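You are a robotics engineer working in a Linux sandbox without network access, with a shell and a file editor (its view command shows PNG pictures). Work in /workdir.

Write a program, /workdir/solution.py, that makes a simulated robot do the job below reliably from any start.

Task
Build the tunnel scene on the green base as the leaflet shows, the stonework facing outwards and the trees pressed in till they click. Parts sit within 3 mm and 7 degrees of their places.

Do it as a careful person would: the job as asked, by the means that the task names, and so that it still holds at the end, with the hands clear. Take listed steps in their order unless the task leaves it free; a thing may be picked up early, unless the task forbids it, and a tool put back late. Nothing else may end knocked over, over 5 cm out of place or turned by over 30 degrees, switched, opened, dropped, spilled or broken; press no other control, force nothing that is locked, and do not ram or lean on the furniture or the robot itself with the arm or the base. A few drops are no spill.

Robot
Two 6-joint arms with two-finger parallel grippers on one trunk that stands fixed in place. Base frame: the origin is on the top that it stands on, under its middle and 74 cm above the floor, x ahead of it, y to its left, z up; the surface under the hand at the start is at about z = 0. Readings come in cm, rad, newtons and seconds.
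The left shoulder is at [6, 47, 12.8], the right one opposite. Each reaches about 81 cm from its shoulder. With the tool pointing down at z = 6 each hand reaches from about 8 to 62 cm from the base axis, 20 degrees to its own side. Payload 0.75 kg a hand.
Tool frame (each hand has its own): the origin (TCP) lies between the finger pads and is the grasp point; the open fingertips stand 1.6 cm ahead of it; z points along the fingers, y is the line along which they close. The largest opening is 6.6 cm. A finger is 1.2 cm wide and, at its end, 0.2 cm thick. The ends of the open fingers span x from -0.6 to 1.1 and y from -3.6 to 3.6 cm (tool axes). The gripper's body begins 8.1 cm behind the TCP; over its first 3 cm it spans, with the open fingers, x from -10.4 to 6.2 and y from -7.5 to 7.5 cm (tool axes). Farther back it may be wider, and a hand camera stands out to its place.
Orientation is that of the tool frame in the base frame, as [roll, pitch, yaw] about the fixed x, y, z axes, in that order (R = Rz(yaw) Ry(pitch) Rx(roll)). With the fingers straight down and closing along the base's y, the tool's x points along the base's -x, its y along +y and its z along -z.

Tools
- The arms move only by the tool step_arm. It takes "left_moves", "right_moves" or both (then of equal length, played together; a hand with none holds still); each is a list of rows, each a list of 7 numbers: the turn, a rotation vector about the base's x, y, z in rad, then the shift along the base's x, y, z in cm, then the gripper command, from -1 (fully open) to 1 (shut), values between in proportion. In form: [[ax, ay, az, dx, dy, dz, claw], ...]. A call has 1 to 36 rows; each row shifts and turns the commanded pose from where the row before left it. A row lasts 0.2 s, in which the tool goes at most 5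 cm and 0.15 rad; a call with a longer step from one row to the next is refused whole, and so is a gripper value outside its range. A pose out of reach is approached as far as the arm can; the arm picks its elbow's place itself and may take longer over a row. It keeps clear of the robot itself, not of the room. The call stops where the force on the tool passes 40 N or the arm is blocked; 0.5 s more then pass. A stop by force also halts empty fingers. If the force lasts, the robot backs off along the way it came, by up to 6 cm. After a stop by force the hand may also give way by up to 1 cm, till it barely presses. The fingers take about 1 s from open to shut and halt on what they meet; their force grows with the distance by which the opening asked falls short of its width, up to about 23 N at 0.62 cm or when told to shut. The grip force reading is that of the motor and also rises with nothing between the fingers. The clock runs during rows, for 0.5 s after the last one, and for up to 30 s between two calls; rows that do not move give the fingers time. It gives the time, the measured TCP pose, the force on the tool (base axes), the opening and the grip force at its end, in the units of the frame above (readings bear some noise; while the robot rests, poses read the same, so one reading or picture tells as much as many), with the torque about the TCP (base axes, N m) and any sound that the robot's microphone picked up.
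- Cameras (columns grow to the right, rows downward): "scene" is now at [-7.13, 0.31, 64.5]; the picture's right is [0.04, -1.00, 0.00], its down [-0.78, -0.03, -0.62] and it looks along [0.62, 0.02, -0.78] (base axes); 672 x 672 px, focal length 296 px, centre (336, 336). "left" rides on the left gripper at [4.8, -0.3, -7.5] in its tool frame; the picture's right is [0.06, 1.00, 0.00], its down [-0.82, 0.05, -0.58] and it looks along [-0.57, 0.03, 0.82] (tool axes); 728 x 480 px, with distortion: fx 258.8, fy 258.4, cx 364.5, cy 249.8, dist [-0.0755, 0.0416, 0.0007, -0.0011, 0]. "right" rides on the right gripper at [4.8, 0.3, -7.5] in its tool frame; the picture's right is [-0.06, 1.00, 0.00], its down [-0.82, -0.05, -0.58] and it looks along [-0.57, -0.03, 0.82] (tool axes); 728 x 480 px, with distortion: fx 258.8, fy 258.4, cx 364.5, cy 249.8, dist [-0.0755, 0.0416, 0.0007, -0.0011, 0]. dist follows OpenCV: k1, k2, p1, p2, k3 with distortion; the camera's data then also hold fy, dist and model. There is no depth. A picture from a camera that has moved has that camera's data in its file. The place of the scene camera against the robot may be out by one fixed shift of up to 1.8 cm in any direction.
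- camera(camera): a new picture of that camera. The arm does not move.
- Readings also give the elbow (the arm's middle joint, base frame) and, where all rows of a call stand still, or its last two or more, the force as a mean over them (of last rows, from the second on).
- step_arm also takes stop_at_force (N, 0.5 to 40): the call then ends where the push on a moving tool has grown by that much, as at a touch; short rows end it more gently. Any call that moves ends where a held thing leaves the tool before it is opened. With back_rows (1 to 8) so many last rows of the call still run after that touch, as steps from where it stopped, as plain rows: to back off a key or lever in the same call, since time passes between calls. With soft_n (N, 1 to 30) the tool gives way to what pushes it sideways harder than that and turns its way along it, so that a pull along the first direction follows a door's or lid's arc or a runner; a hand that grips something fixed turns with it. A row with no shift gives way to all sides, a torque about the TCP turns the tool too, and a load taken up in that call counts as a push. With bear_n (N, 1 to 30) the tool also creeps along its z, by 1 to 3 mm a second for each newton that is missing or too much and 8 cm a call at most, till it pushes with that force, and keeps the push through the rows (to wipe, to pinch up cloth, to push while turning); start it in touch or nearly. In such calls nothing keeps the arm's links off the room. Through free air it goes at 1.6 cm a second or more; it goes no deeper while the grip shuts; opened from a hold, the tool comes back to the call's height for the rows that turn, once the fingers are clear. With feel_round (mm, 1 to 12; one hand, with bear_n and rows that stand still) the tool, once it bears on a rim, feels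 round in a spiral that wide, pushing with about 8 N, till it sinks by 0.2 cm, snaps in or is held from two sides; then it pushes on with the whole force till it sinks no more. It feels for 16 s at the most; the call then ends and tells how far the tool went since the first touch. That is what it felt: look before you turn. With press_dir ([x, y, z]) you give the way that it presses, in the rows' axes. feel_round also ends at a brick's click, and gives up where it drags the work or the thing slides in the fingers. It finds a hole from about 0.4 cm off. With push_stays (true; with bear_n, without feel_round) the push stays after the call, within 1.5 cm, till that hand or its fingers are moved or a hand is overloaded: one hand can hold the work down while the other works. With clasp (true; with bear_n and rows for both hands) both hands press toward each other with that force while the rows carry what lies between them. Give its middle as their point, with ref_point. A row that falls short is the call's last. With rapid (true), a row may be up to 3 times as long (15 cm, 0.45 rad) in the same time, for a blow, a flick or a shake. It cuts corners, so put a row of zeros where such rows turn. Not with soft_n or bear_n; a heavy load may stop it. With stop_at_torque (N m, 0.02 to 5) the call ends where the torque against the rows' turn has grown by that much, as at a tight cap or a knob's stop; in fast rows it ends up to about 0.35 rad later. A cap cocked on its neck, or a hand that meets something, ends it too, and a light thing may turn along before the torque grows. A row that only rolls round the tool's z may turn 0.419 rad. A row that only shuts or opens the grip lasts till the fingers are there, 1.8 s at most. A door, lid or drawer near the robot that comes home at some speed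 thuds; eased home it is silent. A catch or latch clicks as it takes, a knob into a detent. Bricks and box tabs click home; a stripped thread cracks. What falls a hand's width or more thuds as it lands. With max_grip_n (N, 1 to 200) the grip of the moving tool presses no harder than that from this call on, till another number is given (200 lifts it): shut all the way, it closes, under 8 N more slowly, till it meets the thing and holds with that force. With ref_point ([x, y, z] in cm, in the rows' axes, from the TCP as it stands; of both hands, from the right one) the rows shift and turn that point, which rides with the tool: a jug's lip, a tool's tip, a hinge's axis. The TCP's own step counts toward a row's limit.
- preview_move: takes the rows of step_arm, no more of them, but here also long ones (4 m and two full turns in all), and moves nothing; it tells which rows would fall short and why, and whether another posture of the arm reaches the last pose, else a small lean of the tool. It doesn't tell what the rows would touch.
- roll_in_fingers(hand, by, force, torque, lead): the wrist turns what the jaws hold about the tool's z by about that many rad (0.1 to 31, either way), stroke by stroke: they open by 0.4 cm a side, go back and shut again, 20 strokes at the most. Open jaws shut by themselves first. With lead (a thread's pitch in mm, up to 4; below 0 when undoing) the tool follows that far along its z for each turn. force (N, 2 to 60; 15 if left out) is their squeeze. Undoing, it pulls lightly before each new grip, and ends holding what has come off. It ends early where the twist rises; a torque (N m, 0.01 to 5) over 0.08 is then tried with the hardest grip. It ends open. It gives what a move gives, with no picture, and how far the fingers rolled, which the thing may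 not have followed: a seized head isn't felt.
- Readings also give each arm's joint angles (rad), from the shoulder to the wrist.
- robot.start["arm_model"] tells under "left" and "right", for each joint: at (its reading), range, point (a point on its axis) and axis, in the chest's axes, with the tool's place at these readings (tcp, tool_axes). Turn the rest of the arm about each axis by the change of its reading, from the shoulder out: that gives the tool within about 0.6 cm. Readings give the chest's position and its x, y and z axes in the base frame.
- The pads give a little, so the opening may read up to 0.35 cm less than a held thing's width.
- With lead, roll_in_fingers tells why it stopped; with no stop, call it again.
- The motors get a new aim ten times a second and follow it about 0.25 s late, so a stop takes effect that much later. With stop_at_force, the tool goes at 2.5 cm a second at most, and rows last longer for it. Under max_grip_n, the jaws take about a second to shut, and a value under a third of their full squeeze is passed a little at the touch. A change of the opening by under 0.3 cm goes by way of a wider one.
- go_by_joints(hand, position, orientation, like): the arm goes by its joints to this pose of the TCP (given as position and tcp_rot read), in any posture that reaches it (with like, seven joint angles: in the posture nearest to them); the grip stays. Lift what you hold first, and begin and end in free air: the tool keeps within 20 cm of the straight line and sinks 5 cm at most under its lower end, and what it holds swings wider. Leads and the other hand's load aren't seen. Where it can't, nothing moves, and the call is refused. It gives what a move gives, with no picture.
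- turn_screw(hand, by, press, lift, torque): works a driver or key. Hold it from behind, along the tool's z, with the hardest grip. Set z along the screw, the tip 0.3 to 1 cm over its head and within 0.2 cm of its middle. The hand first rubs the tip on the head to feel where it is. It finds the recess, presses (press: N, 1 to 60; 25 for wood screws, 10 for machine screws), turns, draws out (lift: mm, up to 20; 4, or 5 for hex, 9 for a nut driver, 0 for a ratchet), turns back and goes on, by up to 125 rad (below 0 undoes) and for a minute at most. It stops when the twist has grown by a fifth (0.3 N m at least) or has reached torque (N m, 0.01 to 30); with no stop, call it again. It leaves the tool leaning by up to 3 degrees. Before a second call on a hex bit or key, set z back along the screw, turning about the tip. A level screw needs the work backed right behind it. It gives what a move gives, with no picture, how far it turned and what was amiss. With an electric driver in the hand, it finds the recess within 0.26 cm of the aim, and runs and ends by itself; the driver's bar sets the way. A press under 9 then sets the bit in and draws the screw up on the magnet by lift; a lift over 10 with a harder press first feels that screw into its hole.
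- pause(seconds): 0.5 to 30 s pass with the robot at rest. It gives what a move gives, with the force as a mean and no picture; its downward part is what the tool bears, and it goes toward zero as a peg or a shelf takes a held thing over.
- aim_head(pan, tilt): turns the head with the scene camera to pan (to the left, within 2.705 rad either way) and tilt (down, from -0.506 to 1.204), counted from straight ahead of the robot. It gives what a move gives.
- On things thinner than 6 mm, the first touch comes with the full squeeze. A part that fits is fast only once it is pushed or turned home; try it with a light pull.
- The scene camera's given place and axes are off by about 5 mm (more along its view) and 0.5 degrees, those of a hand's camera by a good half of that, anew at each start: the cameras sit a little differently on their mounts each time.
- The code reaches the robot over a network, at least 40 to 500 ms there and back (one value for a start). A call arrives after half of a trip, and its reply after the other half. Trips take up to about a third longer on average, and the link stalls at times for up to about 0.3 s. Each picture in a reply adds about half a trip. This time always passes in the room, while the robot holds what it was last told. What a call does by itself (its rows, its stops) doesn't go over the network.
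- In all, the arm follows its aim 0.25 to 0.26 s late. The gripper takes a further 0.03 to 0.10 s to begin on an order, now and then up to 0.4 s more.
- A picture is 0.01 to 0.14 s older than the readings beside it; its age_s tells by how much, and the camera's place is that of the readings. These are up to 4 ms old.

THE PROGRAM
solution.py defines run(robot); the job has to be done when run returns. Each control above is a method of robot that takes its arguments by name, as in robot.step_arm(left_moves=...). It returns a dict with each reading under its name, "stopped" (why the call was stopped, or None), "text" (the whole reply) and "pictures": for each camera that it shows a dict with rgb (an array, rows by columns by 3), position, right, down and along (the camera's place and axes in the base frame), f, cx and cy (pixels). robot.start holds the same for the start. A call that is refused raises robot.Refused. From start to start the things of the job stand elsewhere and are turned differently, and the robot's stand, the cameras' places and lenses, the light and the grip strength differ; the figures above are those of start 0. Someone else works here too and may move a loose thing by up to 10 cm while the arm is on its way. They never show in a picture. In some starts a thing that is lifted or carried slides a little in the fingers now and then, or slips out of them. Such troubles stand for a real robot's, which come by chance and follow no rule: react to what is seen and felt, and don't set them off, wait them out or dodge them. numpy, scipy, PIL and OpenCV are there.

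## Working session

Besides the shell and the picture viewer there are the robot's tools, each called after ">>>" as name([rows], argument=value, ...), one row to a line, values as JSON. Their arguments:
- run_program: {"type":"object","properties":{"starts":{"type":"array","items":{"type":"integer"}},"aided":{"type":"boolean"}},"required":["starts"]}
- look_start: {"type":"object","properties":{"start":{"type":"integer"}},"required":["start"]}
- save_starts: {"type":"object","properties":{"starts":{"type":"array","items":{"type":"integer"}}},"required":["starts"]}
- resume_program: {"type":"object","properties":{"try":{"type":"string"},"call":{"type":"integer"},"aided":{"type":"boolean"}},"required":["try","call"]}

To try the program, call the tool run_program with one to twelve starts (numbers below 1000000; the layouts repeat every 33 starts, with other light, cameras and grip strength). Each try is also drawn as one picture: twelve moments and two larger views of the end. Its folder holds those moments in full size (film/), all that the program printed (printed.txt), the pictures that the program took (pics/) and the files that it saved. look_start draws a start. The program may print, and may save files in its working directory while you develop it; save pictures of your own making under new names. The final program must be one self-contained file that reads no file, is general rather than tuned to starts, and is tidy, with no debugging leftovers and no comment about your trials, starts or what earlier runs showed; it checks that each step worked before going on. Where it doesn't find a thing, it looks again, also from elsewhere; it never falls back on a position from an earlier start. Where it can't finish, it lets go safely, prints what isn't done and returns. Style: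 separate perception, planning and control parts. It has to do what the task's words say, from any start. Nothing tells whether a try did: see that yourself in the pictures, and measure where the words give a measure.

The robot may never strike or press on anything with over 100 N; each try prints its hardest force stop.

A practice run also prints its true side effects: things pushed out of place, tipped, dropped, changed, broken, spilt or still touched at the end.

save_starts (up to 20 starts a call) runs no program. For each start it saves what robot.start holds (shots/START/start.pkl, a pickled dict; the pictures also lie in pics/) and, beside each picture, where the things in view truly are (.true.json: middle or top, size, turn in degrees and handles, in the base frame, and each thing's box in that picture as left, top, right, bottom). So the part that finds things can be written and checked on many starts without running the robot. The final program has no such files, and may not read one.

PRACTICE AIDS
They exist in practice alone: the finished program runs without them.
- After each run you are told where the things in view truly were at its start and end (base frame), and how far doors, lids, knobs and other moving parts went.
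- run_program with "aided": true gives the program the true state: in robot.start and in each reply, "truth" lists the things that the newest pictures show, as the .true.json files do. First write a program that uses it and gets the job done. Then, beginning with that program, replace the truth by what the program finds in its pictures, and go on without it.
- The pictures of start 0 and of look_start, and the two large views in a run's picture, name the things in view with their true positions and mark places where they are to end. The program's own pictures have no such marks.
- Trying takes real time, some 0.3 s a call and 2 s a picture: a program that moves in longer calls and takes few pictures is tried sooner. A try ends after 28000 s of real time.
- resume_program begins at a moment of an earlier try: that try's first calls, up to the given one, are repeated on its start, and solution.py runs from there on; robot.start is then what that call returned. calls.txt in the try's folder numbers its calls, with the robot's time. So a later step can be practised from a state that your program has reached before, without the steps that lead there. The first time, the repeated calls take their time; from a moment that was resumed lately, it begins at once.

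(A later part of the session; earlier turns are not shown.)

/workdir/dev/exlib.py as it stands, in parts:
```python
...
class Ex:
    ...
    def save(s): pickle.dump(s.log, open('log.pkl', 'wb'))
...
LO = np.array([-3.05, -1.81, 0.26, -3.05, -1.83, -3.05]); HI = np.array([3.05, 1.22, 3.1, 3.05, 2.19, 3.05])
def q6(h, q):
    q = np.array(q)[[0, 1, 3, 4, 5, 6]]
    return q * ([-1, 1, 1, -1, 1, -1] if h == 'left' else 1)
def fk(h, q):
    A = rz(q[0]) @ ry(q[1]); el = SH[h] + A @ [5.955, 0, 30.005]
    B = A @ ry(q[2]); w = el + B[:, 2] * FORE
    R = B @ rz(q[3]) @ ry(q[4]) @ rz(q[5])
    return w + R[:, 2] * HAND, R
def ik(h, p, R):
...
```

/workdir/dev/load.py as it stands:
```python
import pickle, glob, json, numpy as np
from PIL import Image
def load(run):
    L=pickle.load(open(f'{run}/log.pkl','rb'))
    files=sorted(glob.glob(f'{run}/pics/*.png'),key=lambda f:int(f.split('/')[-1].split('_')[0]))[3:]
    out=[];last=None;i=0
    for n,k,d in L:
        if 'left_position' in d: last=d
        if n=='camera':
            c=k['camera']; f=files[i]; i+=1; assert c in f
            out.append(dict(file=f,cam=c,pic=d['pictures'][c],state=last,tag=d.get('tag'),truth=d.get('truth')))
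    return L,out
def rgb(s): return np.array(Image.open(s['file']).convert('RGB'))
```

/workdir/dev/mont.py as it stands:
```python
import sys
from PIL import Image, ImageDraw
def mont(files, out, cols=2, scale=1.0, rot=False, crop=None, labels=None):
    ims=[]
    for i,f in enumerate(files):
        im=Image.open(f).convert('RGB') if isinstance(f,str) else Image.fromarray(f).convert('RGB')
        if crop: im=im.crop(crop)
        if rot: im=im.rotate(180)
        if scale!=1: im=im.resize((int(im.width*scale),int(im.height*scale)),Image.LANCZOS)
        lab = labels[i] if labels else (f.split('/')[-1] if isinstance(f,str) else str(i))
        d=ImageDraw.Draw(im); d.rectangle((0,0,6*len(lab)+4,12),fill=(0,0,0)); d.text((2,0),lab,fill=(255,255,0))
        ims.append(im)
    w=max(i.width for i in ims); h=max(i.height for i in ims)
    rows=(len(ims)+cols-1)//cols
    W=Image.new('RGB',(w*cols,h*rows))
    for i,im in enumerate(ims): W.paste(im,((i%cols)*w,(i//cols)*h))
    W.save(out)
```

```bash
cd /workdir; cat > dev/an_motor.py <<'EOF'
import sys; sys.path.insert(0,'dev')
from load import *; from exlib import *
import exlib, cv2
exlib.LO[:]=-9; exlib.HI[:]=9
np.set_printoptions(precision=2,suppress=True,linewidth=190)
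def series(run,h):
    L,S=load(run)
    d=L[0][2]; p=np.array(d[h+'_position']); R=Rot.from_euler('xyz',d[h+'_tcp_rot']).as_matrix()
    qp=q6(h,d[h+'_joint angles']); out=[]
    for n,k,d in L[1:]:
        if h+'_position' not in d: continue
        for r in k.get(h+'_moves',[]):
            p=p+r[3:6]; R=Rot.from_rotvec(r[:3]).as_matrix()@R
        q=q6(h,d[h+'_joint angles']); qc=ik(h,p,R)
        if h+'_moves' in k and qc is not None: out.append(np.r_[qc-q,q-qp,q])
        qp=q
    return np.array(out)
im=np.full((6*150,1500,3),255,np.uint8); x0=0
for run,h in (('runs/005_start7','left'),('runs/005_start9','left'),('runs/005_start23','left'),('runs/004_start4','left'),('runs/004_start4','right')):
    A=series(run,h)*1000
    for j in range(6):
        sc=[6,3,2,6,5,5][j]
        cv2.line(im,(0,75+150*j),(1500,75+150*j),(180,180,180)); cv2.line(im,(0,150*j),(1500,150*j),(0,0,0))
        for s in (-10,10): cv2.line(im,(0,75+150*j+s*sc),(1500,75+150*j+s*sc),(230,230,230))
        for i,a in enumerate(A):
            c=(255,0,0) if a[6+j]>2.5 else (0,0,255) if a[6+j]<-2.5 else (0,160,0)
            cv2.circle(im,(x0+3*i+5,int(75+150*j-a[j]*sc)),3 if abs(a[6+j])>30 else 2,c,-1 if abs(a[6+j])<=30 else 1)
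    x0+=3*len(A)+15; cv2.line(im,(x0-5,0),(x0-5,900),(0,0,0))
Image.fromarray(im).save('v/a.png')
EOF
python3 dev/an_motor.py; python3 -c "
import sys; sys.path.insert(0,'dev')
from mont import mont; from load import *
L,S=load('runs/005_start7')
H=[s for s in S if s['tag'] and s['tag'][0]=='hand']
G=[s for s in S if s['tag'] and s['tag'][0]=='grip']
mont([s['file'] for s in (H[0],H[2],H[4],G[4])],'v/b.png',rot=True,scale=1.1)
"
```

```text
(no output)
```

View /workdir/v/a.png

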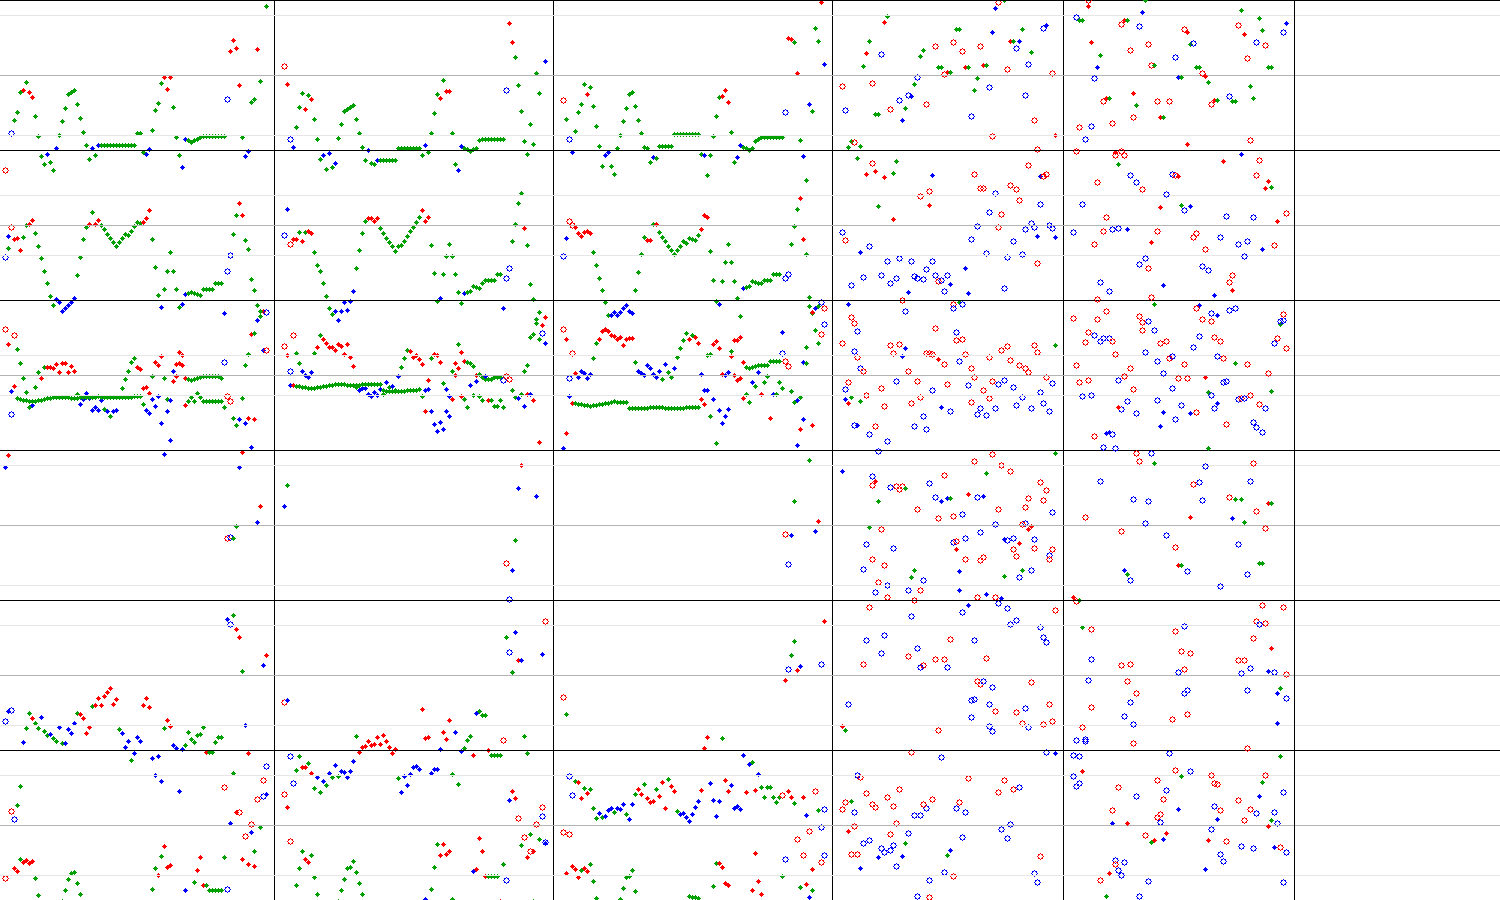

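View /workdir/v/b.png

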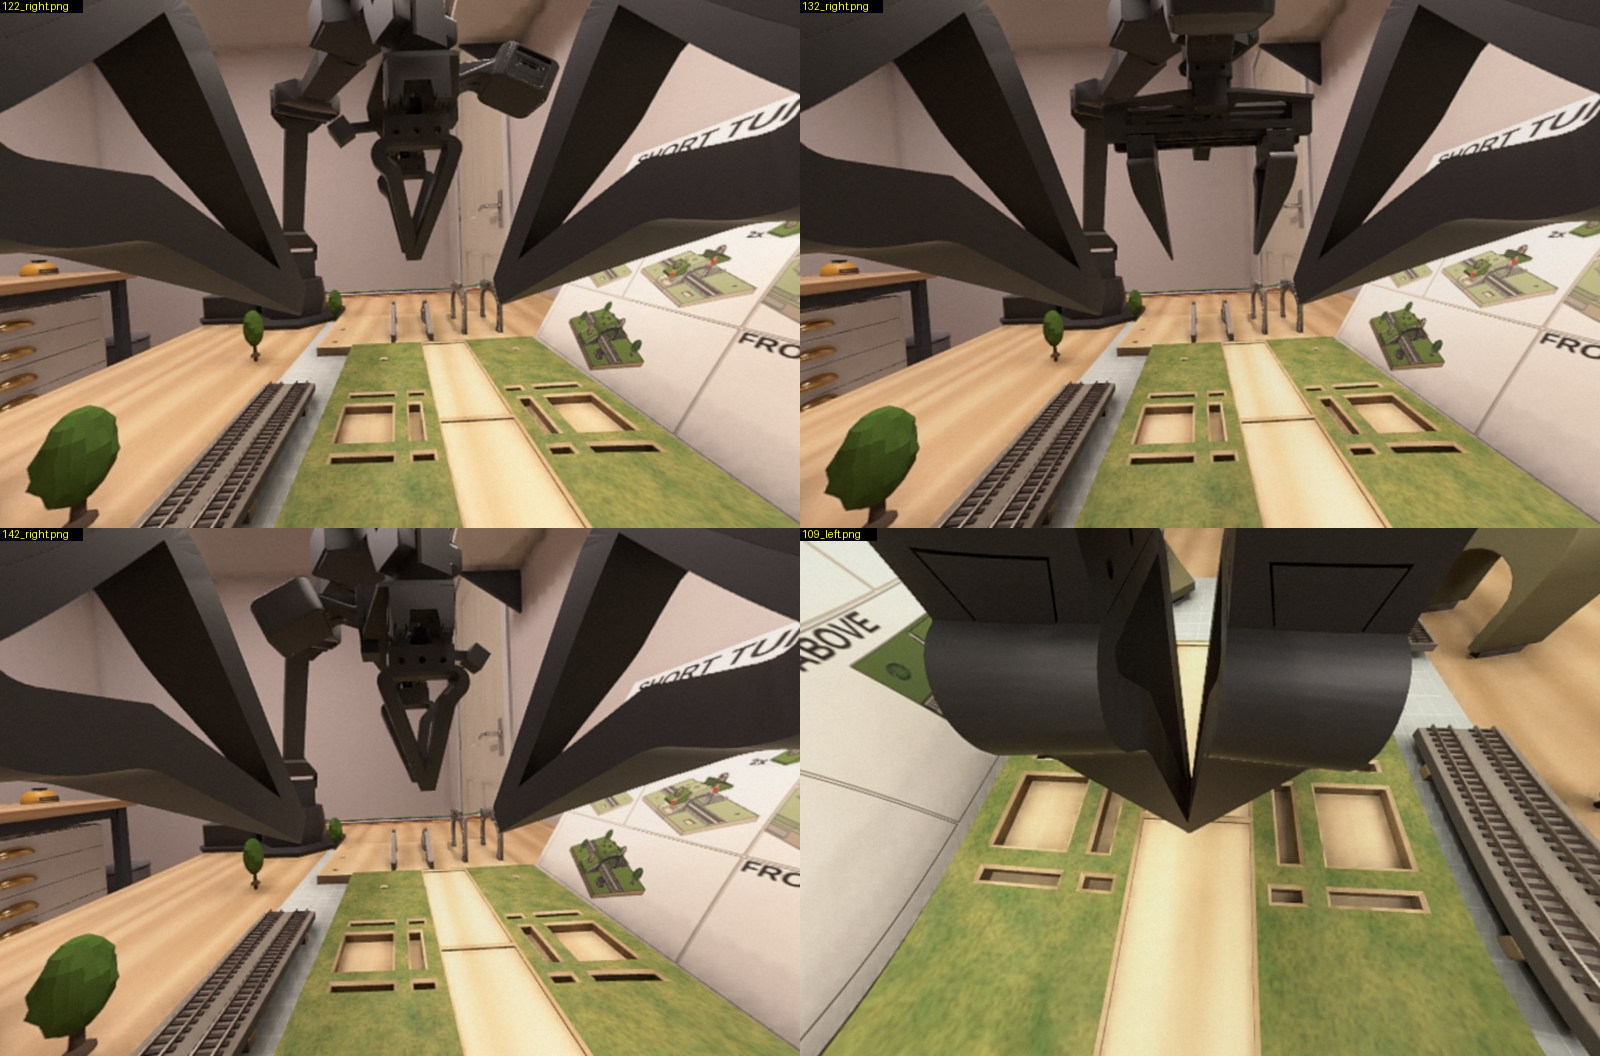

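```bash
cd /workdir; cat > dev/an_motor.py <<'EOF'
import sys; sys.path.insert(0,'dev')
from load import *; from exlib import *
import exlib, cv2
exlib.LO[:]=-9; exlib.HI[:]=9
np.set_printoptions(precision=2,suppress=True,linewidth=190)
def jac(h,q):
    p,R=fk(h,q); J=np.zeros((6,6))
    for j in range(6):
        dq=np.zeros(6); dq[j]=1e-5; p2,R2=fk(h,q+dq)
        J[:3,j]=(p2-p)/1e-5/100; J[3:,j]=Rot.from_matrix(R2@R.T).as_rotvec()/1e-5
    return J
def tau(h,d):
    q=q6(h,d[h+'_joint angles']); return -jac(h,q).T@np.r_[d[h+'_contact_force'],d[h+'_moment']]
def qq(h,d): return ik(h,np.array(d[h+'_position']),Rot.from_euler('xyz',d[h+'_tcp_rot']).as_matrix())
def apply(h,q,rows):
    p,R=fk(h,q)
    for r in rows: p=p+r[3:6]; R=Rot.from_rotvec(r[:3]).as_matrix()@R
    return ik(h,p,R)
if __name__=='__main__':
  for run in ('runs/005_start7','runs/005_start9','runs/005_start23'):
    h='left'; L,S=load(run); X=[];Y=[];qc=None
    for n,k,d in L:
        if d.get('tag')=='step':
            qc=qq(h,d) if qc is None else apply(h,qc,k.get('left_moves',[]))
            X.append(qc-qq(h,d)); Y.append(tau(h,d))
    X=np.array(X);Y=np.array(Y); kp=[]
    for j in range(6):
        c=np.polyfit(X[:,j],Y[:,j],1); kp.append(c[0])
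        print(j,'kp %.1f'%c[0],'resid %.3f Nm'%np.std(Y[:,j]-np.polyval(c,X[:,j])),'tau range',np.percentile(Y[:,j],[3,97]),'e range',np.percentile(X[:,j]+c[1]/c[0],[3,97])*1000)
    print()
  kp=np.array(kp); prev=None
  for n,k,d in L:
    if h+'_position' not in d: continue
    if prev is not None and 'left_moves' in k and d.get('tag')!='step':
        e0=tau(h,prev)/kp; e1=tau(h,d)/kp
        reb=apply(h,qq(h,prev),k['left_moves'])-qq(h,d)
        print('%5.1f'%np.linalg.norm(np.sum(k['left_moves'],0)[3:6]),len(k['left_moves']),'e0',(e0*1000).round(),'e1',(e1*1000).round(),'carried',((e1-reb)*1000).round())
    prev=d
EOF
python3 dev/an_motor.py
```

```text
0 kp 36.6 resid 0.234 Nm tau range [-0.47  0.62] e range [-6.6   7.07]
1 kp -14.3 resid 0.779 Nm tau range [-1.4   1.27] e range [-10.56  20.35]
2 kp 221.2 resid 1.125 Nm tau range [-3.17  3.31] e range [-14.63  14.86]
3 kp -2.0 resid 0.130 Nm tau range [-0.2   0.28] e range [-7.58 -0.04]
4 kp -176.2 resid 1.353 Nm tau range [-2.08  2.44] e range [-12.6    5.64]
5 kp 13.0 resid 0.043 Nm tau range [-0.12  0.12] e range [-10.49   7.09]

0 kp 49.7 resid 0.237 Nm tau range [-0.59  0.5 ] e range [-6.64  5.2 ]
1 kp -21.4 resid 0.812 Nm tau range [-1.44  1.36] e range [-12.58  19.39]
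2 kp 215.8 resid 1.439 Nm tau range [-3.26  3.15] e range [-13.58  14.45]
3 kp -3.9 resid 0.133 Nm tau range [-0.24  0.2 ] e range [0.24 8.78]
4 kp -70.2 resid 1.600 Nm tau range [-2.07  2.35] e range [-7.82  7.4 ]
5 kp 12.7 resid 0.031 Nm tau range [-0.1   0.12] e range [-8.64  7.85]

0 kp 37.7 resid 0.225 Nm tau range [-0.59  0.33] e range [-6.91  5.24]
1 kp -17.5 resid 0.835 Nm tau range [-1.4  1.3] e range [-7.67 21.94]
2 kp 243.9 resid 1.329 Nm tau range [-3.33  3.28] e range [-12.14  12.8 ]
3 kp 1.1 resid 0.119 Nm tau range [-0.22  0.16] e range [-31.18 -22.57]
4 kp -170.4 resid 1.562 Nm tau range [-2.19  2.44] e range [-5.2   8.92]
5 kp 12.8 resid 0.034 Nm tau range [-0.1  0.1] e range [-7.67  6.25]

 26.3 7 e0 [ 2.  0.  0. 22.  0. -1.] e1 [  1. -20.   8.  98.  -5.   1.] carried [  6.  -9. -14.  85.  -2.   4.]
  0.6 3 e0 [  1. -20.   8.  98.  -5.   1.] e1 [  6.  -0.   7. 295.  -5.   4.] carried [  9.  -7.  11. 293.  -1.   8.]
 36.3 11 e0 [  8.  -1.   6. 366.  -4.   5.] e1 [  7.  70. -13.  33.  14.   6.] carried [13. 52. 31. 24.  2.  1.]
 10.6 5 e0 [  7.  70. -13.  33.  14.   6.] e1 [ -1. -99.   6.  75.  -2.   7.] carried [  3. -98.  -4.  78.  -2.   9.]
  0.0 1 e0 [ 3. 51.  2. 36. -5.  6.] e1 [ 0. 51. -1. 11. -1. -3.] carried [-0. 50. -0.  9.  1.  1.]
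  0.0 1 e0 [ 0. 51. -1. 11. -1. -3.] e1 [ -3.  25.   4. -62.  -6.   5.] carried [ -2.  25.   3. -65.  -7.   7.]
  0.0 1 e0 [ -3.  25.   4. -62.  -6.   5.] e1 [ -2.  51.   0. -22.  -3.  -5.] carried [ -2.  51.   0. -16.  -3.  -6.]
  0.0 1 e0 [ -2.  51.   0. -22.  -3.  -5.] e1 [ 0. 49. -2. 44. -1.  1.] carried [-1. 49. -3. 42.  2.  0.]
  0.0 1 e0 [ 0. 49. -2. 44. -1.  1.] e1 [ -9.  61.  -5. -84.   3.   0.] carried [ -9.  59.  -3. -84.   3.  -0.]
  0.0 1 e0 [ -9.  61.  -5. -84.   3.   0.] e1 [ -4.  16.   1. -25.  -2.   0.] carried [ -4.  16.  -0. -27.  -4.   0.]
  8.0 2 e0 [ -4.  16.   1. -25.  -2.   0.] e1 [ -15.   80.   -3. -184.   -0.   -2.] carried [ -16.  104.  -14. -183.    2.   -2.]
  4.7 11 e0 [ -15.   80.   -3. -184.   -0.   -2.] e1 [  -2.  -13.   12. -131.  -13.   -6.] carried [-18.  23. -72. -82.  72. -22.]
  1.0 3 e0 [  -2.  -13.   12. -131.  -13.   -6.] e1 [ -0. -35.  13. -19. -12.   6.] carried [-12. -37.  16. -15. -15.  -7.]
  0.5 1 e0 [  -5.  -19.    9. -106.   -9.    8.] e1 [ -0.  18.   3. -10.  -4.   5.] carried [ -1.  13.   9. -14.  -7.   5.]
  0.2 3 e0 [ -0.  18.   3. -10.  -4.   5.] e1 [  9.  42.  -4. 201.   3.   6.] carried [ 10.  35.   3. 196.  -0.   7.]
  0.2 6 e0 [  9.  42.  -4. 201.   3.   6.] e1 [  5.  53. -11.  39.  10.   5.] carried [ 14.  47. -14.  22.  17.  16.]
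  0.3 3 e0 [  5.  53. -11.  39.  10.   5.] e1 [ 2. -1. -6. 72.  6. -5.] carried [13. -5. -8. 68.  6.  5.]
  0.5 6 e0 [ 2. -1. -6. 72.  6. -5.] e1 [ -2.  62. -13. -39.  11.   6.] carried [  3.  67. -18. -48.  20.   4.]
  0.1 3 e0 [ -2.  62. -13. -39.  11.   6.] e1 [-0.  7. -3. 48.  3.  5.] carried [  2.  13. -11.  41.   8.   8.]
  0.1 6 e0 [-0.  7. -3. 48.  3.  5.] e1 [  -9.   -6.    4. -147.   -4.    5.] carried [  -9.   -1.   -3. -156.   -5.    9.]
  0.3 3 e0 [  -9.   -6.    4. -147.   -4.    5.] e1 [ -8.   2.   7. -70.  -8.   4.] carried [-10.   8.   8. -75.  -9.  12.]
  0.3 6 e0 [ -8.   2.   7. -70.  -8.   4.] e1 [  6.  78. -10.  77.   6.   6.] carried [  9.  83. -10.  59.  19.   9.]
  0.4 3 e0 [  6.  78. -10.  77.   6.   6.] e1 [ 3. 28.  2. 72. -4. -0.] carried [ 6. 34. -2. 71. -4.  4.]
  0.2 33 e0 [ 3. 28.  2. 72. -4. -0.] e1 [ -0.  17.  10. -55. -12.  -3.] carried [ 18.  55. -53. -90.  51.  30.]
  0.4 3 e0 [ -0.  17.  10. -55. -12.  -3.] e1 [ -7.  -6.  12. -84. -13.  -6.] carried [  4.  -9.  15. -91. -15.  -7.]
```

```bash
cd /workdir; cat > dev/an_motor2.py <<'EOF'
from an_motor import *
from scipy.optimize import least_squares
def series(L,h,x):
    d=L[0][2]; p=np.array(d[h+'_position'])+x[:3]; R=Rot.from_rotvec(x[3:6]).as_matrix()@Rot.from_euler('xyz',d[h+'_tcp_rot']).as_matrix()
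    qp=q6(h,d[h+'_joint angles']); out=[]
    for n,k,d in L[1:]:
        if h+'_position' not in d: continue
        for r in k.get(h+'_moves',[]):
            p=p+r[3:6]; R=Rot.from_rotvec(r[:3]).as_matrix()@R
        q=q6(h,d[h+'_joint angles']); qc=ik(h,p,R)
        if h+'_moves' in k: out.append(np.r_[qc-q if qc is not None else np.zeros(6),q-qp,q])
        qp=q
    return np.array(out)
im=np.full((6*120,1500,3),255,np.uint8); x0=0
for run,h in (('runs/005_start7','left'),('runs/005_start9','left'),('runs/005_start23','left'),('runs/004_start4','left'),('runs/004_start4','right')):
    L,S=load(run)
    def f(x):
        A=series(L,h,x)*1000
        return ((A[:,:6]-np.sign(A[:,6:12])*x[6:12]-x[12:18])*(abs(A[:,6:12])>3)).ravel()
    r=least_squares(f,np.zeros(18),loss='soft_l1',f_scale=2,x_scale=[.1]*3+[.003]*3+[1]*12,max_nfev=15)
    print(run,h,'dp',r.x[:3],'drot',np.degrees(r.x[3:6]),'play',r.x[6:12],'bias',r.x[12:],'rms',np.sqrt((r.fun.reshape(-1,6)**2).sum(0)/(r.fun.reshape(-1,6)!=0).sum(0)), L[0][2][h+'_tcp_rot'])
    A=series(L,h,r.x)*1000
    for j in range(6):
        sc=[4,2,2,4,4,4][j]
        cv2.line(im,(0,60+120*j),(1500,60+120*j),(180,180,180)); cv2.line(im,(0,120*j),(1500,120*j),(0,0,0))
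        for s in (-10,10): cv2.line(im,(0,60+120*j+s*sc),(1500,60+120*j+s*sc),(230,230,230))
        for i,a in enumerate(A):
            c=(255,0,0) if a[6+j]>2.5 else (0,0,255) if a[6+j]<-2.5 else (0,160,0)
            cv2.circle(im,(x0+3*i+5,int(60+120*j-np.clip(a[j]*sc,-58,58))),3 if abs(a[6+j])>30 else 2,c,-1 if abs(a[6+j])<=30 else 1)
    x0+=3*len(A)+15; cv2.line(im,(x0-5,0),(x0-5,900),(0,0,0))
Image.fromarray(im).save('v/a.png')
EOF
python3 dev/an_motor2.py
```

```text
runs/005_start7 left dp [-0.18  0.22  0.28] drot [-0.94 -0.79  1.07] play [ 4.51 12.31  8.96  1.74  2.34  5.9 ] bias [ -0.02 -27.35   9.27  -1.08 -13.01 -19.49] rms [1.72 6.16 5.99 2.69 4.68 3.32] [3.127, -0.011, 3.138]
runs/005_start9 left dp [ 0.08 -0.12  0.32] drot [-0.74 -0.92  1.91] play [ 4.54 12.5   9.05  1.92  2.2   5.47] bias [ -0.67 -14.51  -5.7    0.21 -12.08 -33.3 ] rms [1.38 7.47 4.04 2.79 3.22 4.16] [3.128, -0.016, 3.136]
runs/005_start23 left dp [-0.47 -0.07  0.16] drot [-0.88 -0.72 -0.73] play [ 4.61 13.05  8.35  1.39  1.2   4.63] bias [ -9.29 -25.27  21.23   0.75 -28.05   2.52] rms [1.91 6.16 5.13 2.56 4.22 2.8 ] [3.126, -0.014, 3.138]
runs/004_start4 left dp [-0.25  0.02  0.66] drot [-0.84 -0.48  1.57] play [ 5.32  9.88 10.44  3.58  2.8  -1.78] bias [ -2.87 -16.78  -8.61  -0.04   1.84   3.04] rms [ 5.1  10.16  7.29  5.31  6.03 28.03] [3.126, -0.014, 3.138]
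runs/004_start4 right dp [0.01 0.   1.22] drot [ 1.33 -0.78  0.47] play [4.55 7.3  9.87 4.4  3.39 5.16] bias [  0.66 -12.67 -14.56   2.06   5.71  -5.66] rms [2.84 7.44 3.46 4.93 3.02 5.25] [-3.122, -0.014, -3.133]
```

View /workdir/v/a.png

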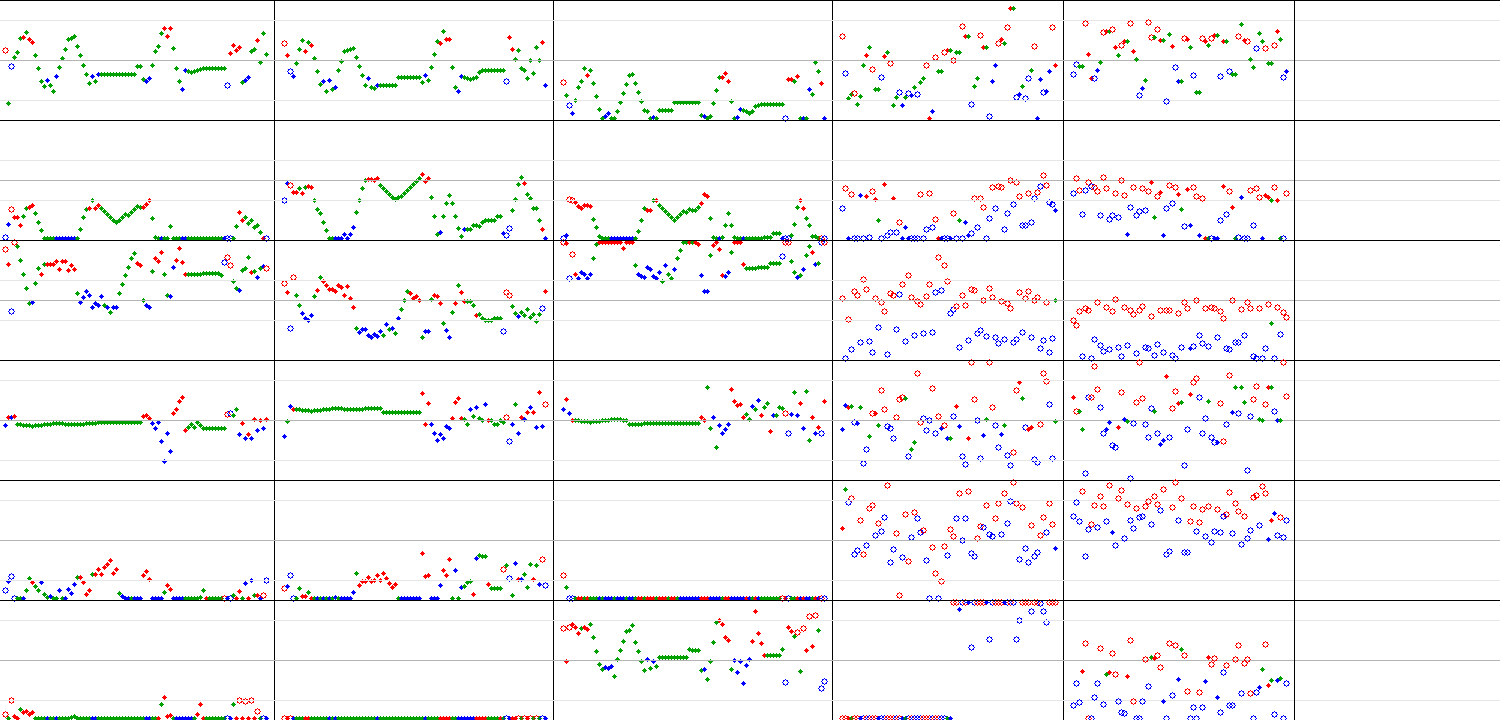

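```bash
cd /workdir
mkdir -p src; cat > src/a_geometry.py <<'EOF'
"""Builds the short tunnel scene with two arms.

Units are cm and rad. A pose is a 4 x 4 matrix. The file has six parts: geometry, the kit as
the leaflet shows it, the robot's body, perception, planning, and control with the job itself.
"""
import os

os.environ.setdefault("OPENBLAS_NUM_THREADS", "1")

import cv2
import numpy as np
from scipy.spatial import ConvexHull
from scipy.spatial.transform import Rotation

cv2.setNumThreads(1)

# ======================================================================================
# Geometry
# ======================================================================================

X, Y, Z = np.eye(3)
DEG = np.pi / 180


def unit(v):
    return v / np.maximum(np.linalg.norm(v, axis=-1, keepdims=True), 1e-12)


def turn(rotvec):
    return cv2.Rodrigues(np.asarray(rotvec, float))[0]


def rotvec(matrix):
    return Rotation.from_matrix(matrix).as_rotvec()


def pose(position=(0, 0, 0), rotation=None):
    T = np.eye(4)
    T[:3, 3] = position
    if rotation is not None:
        T[:3, :3] = rotation
    return T


def flat_pose(x, y, z=0.0, yaw=0.0):
    return pose((x, y, z), turn(yaw * Z))


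def inverse(T):
    return pose(-T[:3, :3].T @ T[:3, 3], T[:3, :3].T)


def apply(T, points):
    return np.asarray(points) @ T[:3, :3].T + T[:3, 3]


def shifted(T, shift):
    return pose(T[:3, 3] + shift, T[:3, :3])


def nudged(T, step):
    """T shifted by step[:3] and turned about its own origin by step[3:], both in outer axes."""
    return pose(T[:3, 3] + step[:3], turn(step[3:]) @ T[:3, :3])


def gap(A, B):
    """The step that nudges pose B onto pose A."""
    return np.concatenate([A[:3, 3] - B[:3, 3], rotvec(A[:3, :3] @ B[:3, :3].T)])


def skew(v):
    return np.array([[0, -v[2], v[1]], [v[2], 0, -v[0]], [-v[1], v[0], 0]])


def box(x, y, z):
    """Corners of a box; each side is (low, high), or a half width about zero."""
    x, y, z = ((-s, s) if np.isscalar(s) else s for s in (x, y, z))
    return np.array([(a, b, c) for a in x for b in y for c in z], float)


def prism(outline, axis, half):
    """Corners of a flat outline drawn out both ways along an axis."""
    return np.vstack([np.insert(np.array(outline, float), axis, s, axis=1) for s in (-half, half)])


def lathe(profile, centre=(0, 0), sides=12):
    """Corners of a round body with the given (radius, height) rings."""
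    angles = np.arange(sides) * 2 * np.pi / sides
    return np.array([(centre[0] + r * np.cos(a), centre[1] + r * np.sin(a), z)
                     for r, z in profile for a in angles])


def rectangle(x, y, half_x, half_y, z=0.0):
    return np.array([(x + a * half_x, y + b * half_y, z) for a, b in ((-1, -1), (1, -1), (1, 1), (-1, 1))])


class Shape:
    """A rigid body made of convex pieces, each (material, corners).

    Marks are level outlines on its top, each (material around, material within, corners).
    """

    def __init__(self, pieces, marks=(), spacing=0.25):
        self.materials = np.array([material for material, _ in pieces])
        self.corners = np.vstack([corners for _, corners in pieces])
        hulls = [ConvexHull(corners) for _, corners in pieces]
        planes = [np.unique(hull.equations.round(6), axis=0) for hull in hulls]
        self.planes = np.vstack(planes).astype(np.float32)
        self.first_plane = np.cumsum([0] + [len(p) for p in planes[:-1]])
        self.low, self.high = self.corners.min(0), self.corners.max(0)
        self.middle = (self.low + self.high) / 2
        self.radius = np.linalg.norm(self.corners - self.middle, axis=1).max()
        self._sample_edges(pieces, hulls, marks, spacing)

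    def _sample_edges(self, pieces, hulls, marks, spacing):
        """Spreads points along all edges, each with its direction, faces and materials."""
        edges, first = [], 0
        for (material, corners), hull in zip(pieces, hulls):
            for face, neighbours in enumerate(hull.neighbors):
                for k, other in enumerate(neighbours):
                    left, right = hull.equations[face, :3], hull.equations[other, :3]
                    if other > face and left @ right < 0.9995:
                        a, b = np.delete(hull.simplices[face], k)
                        if np.cross(left, right) @ (corners[b] - corners[a]) < 0:
                            a, b = b, a
                        edges.append((first + a, first + b, left, right, material, -1))
            first += len(corners)
        for around, within, corners in marks:
            edges += [(first + (k + 1) % len(corners), first + k, Z, Z, around, within) for k in range(len(corners))]
            first += len(corners)
        nodes = np.vstack([self.corners] + [corners for _, _, corners in marks])
        a, b, left, right, material, beyond = (np.array(column) for column in zip(*edges))
        lengths = np.linalg.norm(nodes[b] - nodes[a], axis=1)
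        counts = np.maximum(1, np.round(lengths / spacing)).astype(int)
        edge = np.repeat(np.arange(len(edges)), counts)
        along = np.concatenate([(np.arange(n) + 0.5) / n for n in counts])
        points = nodes[a[edge]] + along[:, None] * (nodes[b] - nodes[a])[edge]
        tangents = unit(nodes[b] - nodes[a])[edge]
        left, right = left[edge], right[edge]
        # An edge where one piece merely runs on into the next is no edge of the whole.
        past_left = points + 0.04 * np.cross(tangents, left) - 0.012 * left
        past_right = points - 0.04 * np.cross(tangents, right) - 0.012 * right
        outward = points + 0.01 * unit(left + right)
        own = np.searchsorted(np.cumsum([len(corners) for _, corners in pieces]), a[edge], side="right")
        others = np.arange(len(pieces)) != own[:, None]
        buried = [((self.piece_distances(p) < 0) & others).any(1) for p in (past_left, past_right, outward)]
        keep = (beyond[edge] >= 0) | ~np.any(buried, axis=0)
        self.points, self.tangents, self.left, self.right = points[keep], tangents[keep], left[keep], right[keep]
        self.material, self.beyond = material[edge][keep], beyond[edge][keep]
        self.lengths = (lengths / counts)[edge][keep]
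        self.dev = (a[edge][keep], b[edge][keep], along[keep])  # DEV

    def piece_distances(self, points):
        heights = np.asarray(points, np.float32) @ self.planes[:, :3].T + self.planes[:, 3]
        return np.maximum.reduceat(heights, self.first_plane, axis=-1)

    def distance(self, points):
        """Signed distance of points from the surface; near corners it errs on the low side."""
        return self.piece_distances(points).min(-1)

    def cast(self, eye, rays):
        """For rays from one point: the multiple of each at which it enters (inf: never), and the material."""
        reach, material = np.full(len(rays), np.inf), np.full(len(rays), -1)
        with np.errstate(divide="ignore", invalid="ignore"):
            ends = np.stack([(self.low - eye) / rays, (self.high - eye) / rays])
            near = np.flatnonzero(np.maximum(ends.min(0).max(1), 0) <= ends.max(0).min(1))
            height = (self.planes[:, :3] @ eye + self.planes[:, 3]).astype(np.float32)[:, None]
            for start in range(0, len(near), 2000):
                chosen = near[start:start + 2000]
                climb = self.planes[:, :3] @ rays[chosen].T.astype(np.float32)
                crossing = -height / climb
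                enter = np.maximum.reduceat(np.where(climb < 0, crossing, 0), self.first_plane)
                leave = np.minimum.reduceat(np.where(climb >= 0, crossing, np.inf), self.first_plane)
                enter[~(enter < leave)] = np.inf
                reach[chosen], material[chosen] = enter.min(0), self.materials[enter.argmin(0)]
        return reach, np.where(np.isfinite(reach), material, -1)
EOF
cat > dev/off.py <<'EOF'
"""offline tools: camera, gradient edge fit with shape parameters"""
import sys; sys.path[:0]=['/workdir/dev','/workdir/src']
from a_geometry import *
from load import *; from mont import mont
np.set_printoptions(precision=3,suppress=True,linewidth=190)
class Cam:
    def __init__(s,pic,img):
        s.f=np.array([pic['f'],pic.get('fy',pic['f'])]); s.c=np.array([pic['cx'],pic['cy']])-PIXOFF; s.d=np.array(pic.get('dist',np.zeros(5)),float)
        U,_,V=np.linalg.svd(np.c_[pic['right'],pic['down'],pic['along']])
        s.T=pose(pic['position'],U@V); s.img=img
        s.g=cv2.GaussianBlur(np.log(img.astype(np.float32)+25),(0,0),0.6)
        s.lin=cv2.GaussianBlur(img.astype(np.float32),(0,0),0.6)
    def proj(s,P):
        z=np.maximum(P[:,2],1e-3); x=P[:,0]/z; y=P[:,1]/z; r=x*x+y*y; k1,k2,p1,p2,k3=s.d
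        g=1+r*(k1+r*(k2+r*k3))
        return np.c_[x*g+2*p1*x*y+p2*(r+2*x*x), y*g+p1*(r+2*y*y)+2*p2*x*y]*s.f+s.c
    def rays(s,uv):
        K=np.array([[s.f[0],0,s.c[0]],[0,s.f[1],s.c[1]],[0,0,1]])
        p=cv2.undistortPointsIter(np.array(uv,float).reshape(-1,1,2),K,s.d,None,None,(3,30,1e-8)).reshape(-1,2)
        return np.c_[p,np.ones(len(p))]
PIXOFF=0.0
def visible(cam,T,sh,others=(),crease=0.8):
    eye=inverse(T)[:3,3]; v=eye-sh.points
    a=(v*sh.left).sum(1)>0; b=(v*sh.right).sum(1)>0
    m=(a!=b)|(a&b&(((sh.left*sh.right).sum(1)<crease)|(sh.beyond>=0)))
    P=apply(T,sh.points); uv=cam.proj(P); H,W=cam.img.shape[:2]
    m&=(P[:,2]>1)&(uv[:,0]>4)&(uv[:,0]<W-5)&(uv[:,1]>4)&(uv[:,1]<H-5)
    i=np.flatnonzero(m)
    t,_=sh.cast(eye,-v[i]); i=i[(1-np.minimum(t,1))*np.linalg.norm(v[i],axis=1)<0.05]
    for To,so in others:
        Ti=inverse(To); t,_=so.cast(Ti[:3,3],P[i]@Ti[:3,:3].T); i=i[t>0.99]
    if getattr(cam,'mask',None) is not None:
        i=i[~cam.mask[uv[i,1].astype(int),uv[i,0].astype(int)]]
    return i
def search(cam,T,sh,i,R,chroma=3.0):
    P=apply(T,sh.points[i]); uv=cam.proj(P); t=unit(cam.proj(P+0.01*sh.tangents[i]@T[:3,:3].T)-uv); n=np.c_[-t[:,1],t[:,0]]
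    st=0.5 if R<=6 else 1.0
    d=np.arange(-R-st,R+st+1e-6,st); pr=0
    for k in (-1.5,0,1.5):
        q=(uv[:,None]+d[None,:,None]*n[:,None]+k*t[:,None]).astype(np.float32)
        pr=pr+cv2.remap(cam.lin,q[...,0],q[...,1],cv2.INTER_LINEAR,borderMode=cv2.BORDER_REPLICATE)/3
    g=(pr[:,2:]-pr[:,:-2])/(2*st); col=pr[:,1:-1]+15
    lum=g.mean(2)/(pr.mean((1,2))[:,None]+15); ch=g/col; ch=ch-ch.mean(2,keepdims=True)
    mag=np.sqrt(lum**2+chroma**2*(ch**2).sum(2)*(1 if R>3 else 0.15))
    mark=sh.beyond[i]>=0
    rg=np.maximum((g[...,0]-g[...,1])/(pr.mean((1,2))[:,None]+15),0)*3
    mag[mark]=rg[mark]
    d=d[1:-1]; k=(mag*np.exp(-0.5*(d/(0.7*R))**2)*np.c_[np.zeros(len(i)),(mag[:,1:-1]>=mag[:,2:])&(mag[:,1:-1]>=mag[:,:-2]),np.zeros(len(i))]).argmax(1)
    ok=k>0; k=np.clip(k,1,len(d)-2); r=np.arange(len(i)); a,b,c=mag[r,k-1],mag[r,k],mag[r,k+1]
    off=d[k]+st*np.clip(0.5*(a-c)/np.minimum(a-2*b+c,-1e-9),-1,1)
    w=np.clip((b-0.015)/0.06,0,1)*ok*np.minimum(1,sh.lengths[i]/0.2)
    return uv+off[:,None]*n,n,w
def jpose(cam,T,pts,n):
    uv=cam.proj(apply(T,pts)); J=np.zeros((len(pts),6))
    for k in range(6):
        e=np.zeros(6); e[k]=1e-5; J[:,k]=((cam.proj(apply(nudged(T,e),pts))-uv)*n).sum(1)/1e-5
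    return uv,J
def fitpose(cam,T,sh,Rs=(20,12,8,5,3,2),others=()):
    for R in Rs:
        i=visible(cam,T,sh,others)
        if len(i)<8: return T,0,0
        q,n,w=search(cam,T,sh,i,R)
        for it in range(4):
            uv,J=jpose(cam,T,sh.points[i],n); r=((q-uv)*n).sum(1); ww=w/(1+(r/(R*(0.6,0.4,0.3,0.25)[it]))**2)**2
            T=nudged(T,np.linalg.solve(J.T@(J*ww[:,None])+np.diag([1]*3+[100]*3)*R*R,J.T@(ww*r)))
    return T,(w*(abs(r)<1)).sum()/len(i),len(i)
def draw(cam,items,scale=1,crop=None):
    im=cam.img; o=np.zeros(2)
    if crop is not None: 
        im=np.array(Image.fromarray(im).crop(crop)); o=np.array(crop[:2])
    im=cv2.resize(im,None,fx=scale,fy=scale,interpolation=cv2.INTER_CUBIC)
    for T,sh in items:
        i=visible(cam,T,sh,[(a,b) for a,b in items if b is not sh or a is not T])
        for u in (cam.proj(apply(T,sh.points[i]))-o+0.5)*scale-0.5: cv2.circle(im,tuple(np.round(u*16).astype(int)),12,(255,0,255),-1,cv2.LINE_AA,4)
    return im
def darkmask(img):
    m=(cv2.GaussianBlur(img,(0,0),1).max(2)<70).astype(np.uint8); m=cv2.morphologyEx(m,cv2.MORPH_OPEN,np.ones((7,7)))
    m[:185]=0
    n,l,st,_=cv2.connectedComponentsWithStats(m); m=np.isin(l,[k for k in range(1,n) if st[k,4]>8000])
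    return cv2.dilate(m.astype(np.uint8),np.ones((11,11)))>0
def ortho(cam,T,ext,res=40,z=0):
    xs=np.arange(ext[0],ext[1],1/res); ys=np.arange(ext[3],ext[2],-1/res); G=np.stack(np.meshgrid(xs,ys),-1)
    uv=cam.proj(apply(T,np.c_[G.reshape(-1,2),np.full(G.size//2,z)])).reshape(G.shape).astype(np.float32)
    return cv2.remap(cam.img,uv[...,0],uv[...,1],cv2.INTER_CUBIC)
def nodes(m): return np.vstack([c for _,c in m[0]]+[c for _,_,c in m[1]])
def bundle(build,par,free,views,Rs=(4,3,2,2),spacing=0.15,prior=0.3,verbose=True):
    """views: list of [cam,T,others]; fits T's and the free parameters"""
    par=dict(par); p0=dict(par); K=len(free)
    for R in Rs:
        sh=Shape(*build(par),spacing=spacing); a,b,t=sh.dev
        def pts(p): N=nodes(build(p)); return N[a]+t[:,None]*(N[b]-N[a])
        M=[]
        for cam,T,oth in views:
            i=visible(cam,T,sh,oth); M.append((i,)+search(cam,T,sh,i,R))
        for it in range(3):
            P=pts(par); D=[pts({**par,k:par[k]+1e-4}) for k in free]
            n_=K+6*len(views); H=np.zeros((n_,n_)); g=np.zeros(n_); rr=[]
            for v,((cam,T,oth),(i,q,n,w)) in enumerate(zip(views,M)):
                uv,J=jpose(cam,T,P[i],n); r=((q-uv)*n).sum(1); ww=w/(1+(r/(R*0.35))**2)**2
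                J=np.c_[np.array([((cam.proj(apply(T,d[i]))-uv)*n).sum(1)/1e-4 for d in D]).reshape(K,len(i)).T,J]
                ix=np.r_[np.arange(K),K+6*v+np.arange(6)]
                H[np.ix_(ix,ix)]+=J.T@(J*ww[:,None]); g[ix]+=J.T@(ww*r); H[ix[K:],ix[K:]]+=np.array([1]*3+[100]*3)*R; rr.append(np.median(abs(r[w>0.3])))
            H[range(K),range(K)]+=1/prior**2; g[:K]+=np.array([p0[k]-par[k] for k in free])/prior**2
            x=np.linalg.solve(H,g)
            for k,dx in zip(free,x): par[k]+=dx
            for v in range(len(views)): views[v][1]=nudged(views[v][1],x[K+6*v:K+6*v+6])
    sd=np.sqrt(np.diag(np.linalg.inv(H)))
    if verbose: print(' '.join(f'{k}={par[k]:.3f}({s:.3f})' for k,s in zip(free,sd))); print('median resid',np.round(rr,2))
    return par
EOF
cat > dev/t1.py <<'EOF'
from off import *
L,S=load('runs/004_start4'); S=[s for s in S if s['tag']]
sh=Shape([(0,box(15.1,11,(-2.2,0)))],[(1,0,rectangle(0,0,14.9,2.75))])
B=flat_pose(34.1,-0.5,3.3,-90*DEG); ims=[]
for k in (44,2):
    cam=Cam(S[k]['pic'],rgb(S[k])); cam.mask=darkmask(cam.img)
    T,q,n=fitpose(cam,inverse(cam.T)@B,sh,(30,30,20,20,12,12,8,5,3,2)); print(q,n,gap(B@inverse(T),cam.T))
    o=ortho(cam,T,(-16,16,-12,12),28)
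    for x in range(-15,16): 
        for y in range(-11,12): cv2.circle(o,((x+16)*28,(12-y)*28),2 if x%5==0 and y%5==0 else 1,(255,0,0) if x%5==0 or y%5==0 else (0,0,255),-1)
    ims.append(o)
mont(ims,'v/a.png')
EOF
python3 dev/t1.py
```

```text
0.5884126432255895 469 [-0.078 -2.572 -1.587  0.116  0.035 -0.034]
0.8864172728149438 326 [ 0.107 -0.522  0.156  0.012 -0.003 -0.002]
```

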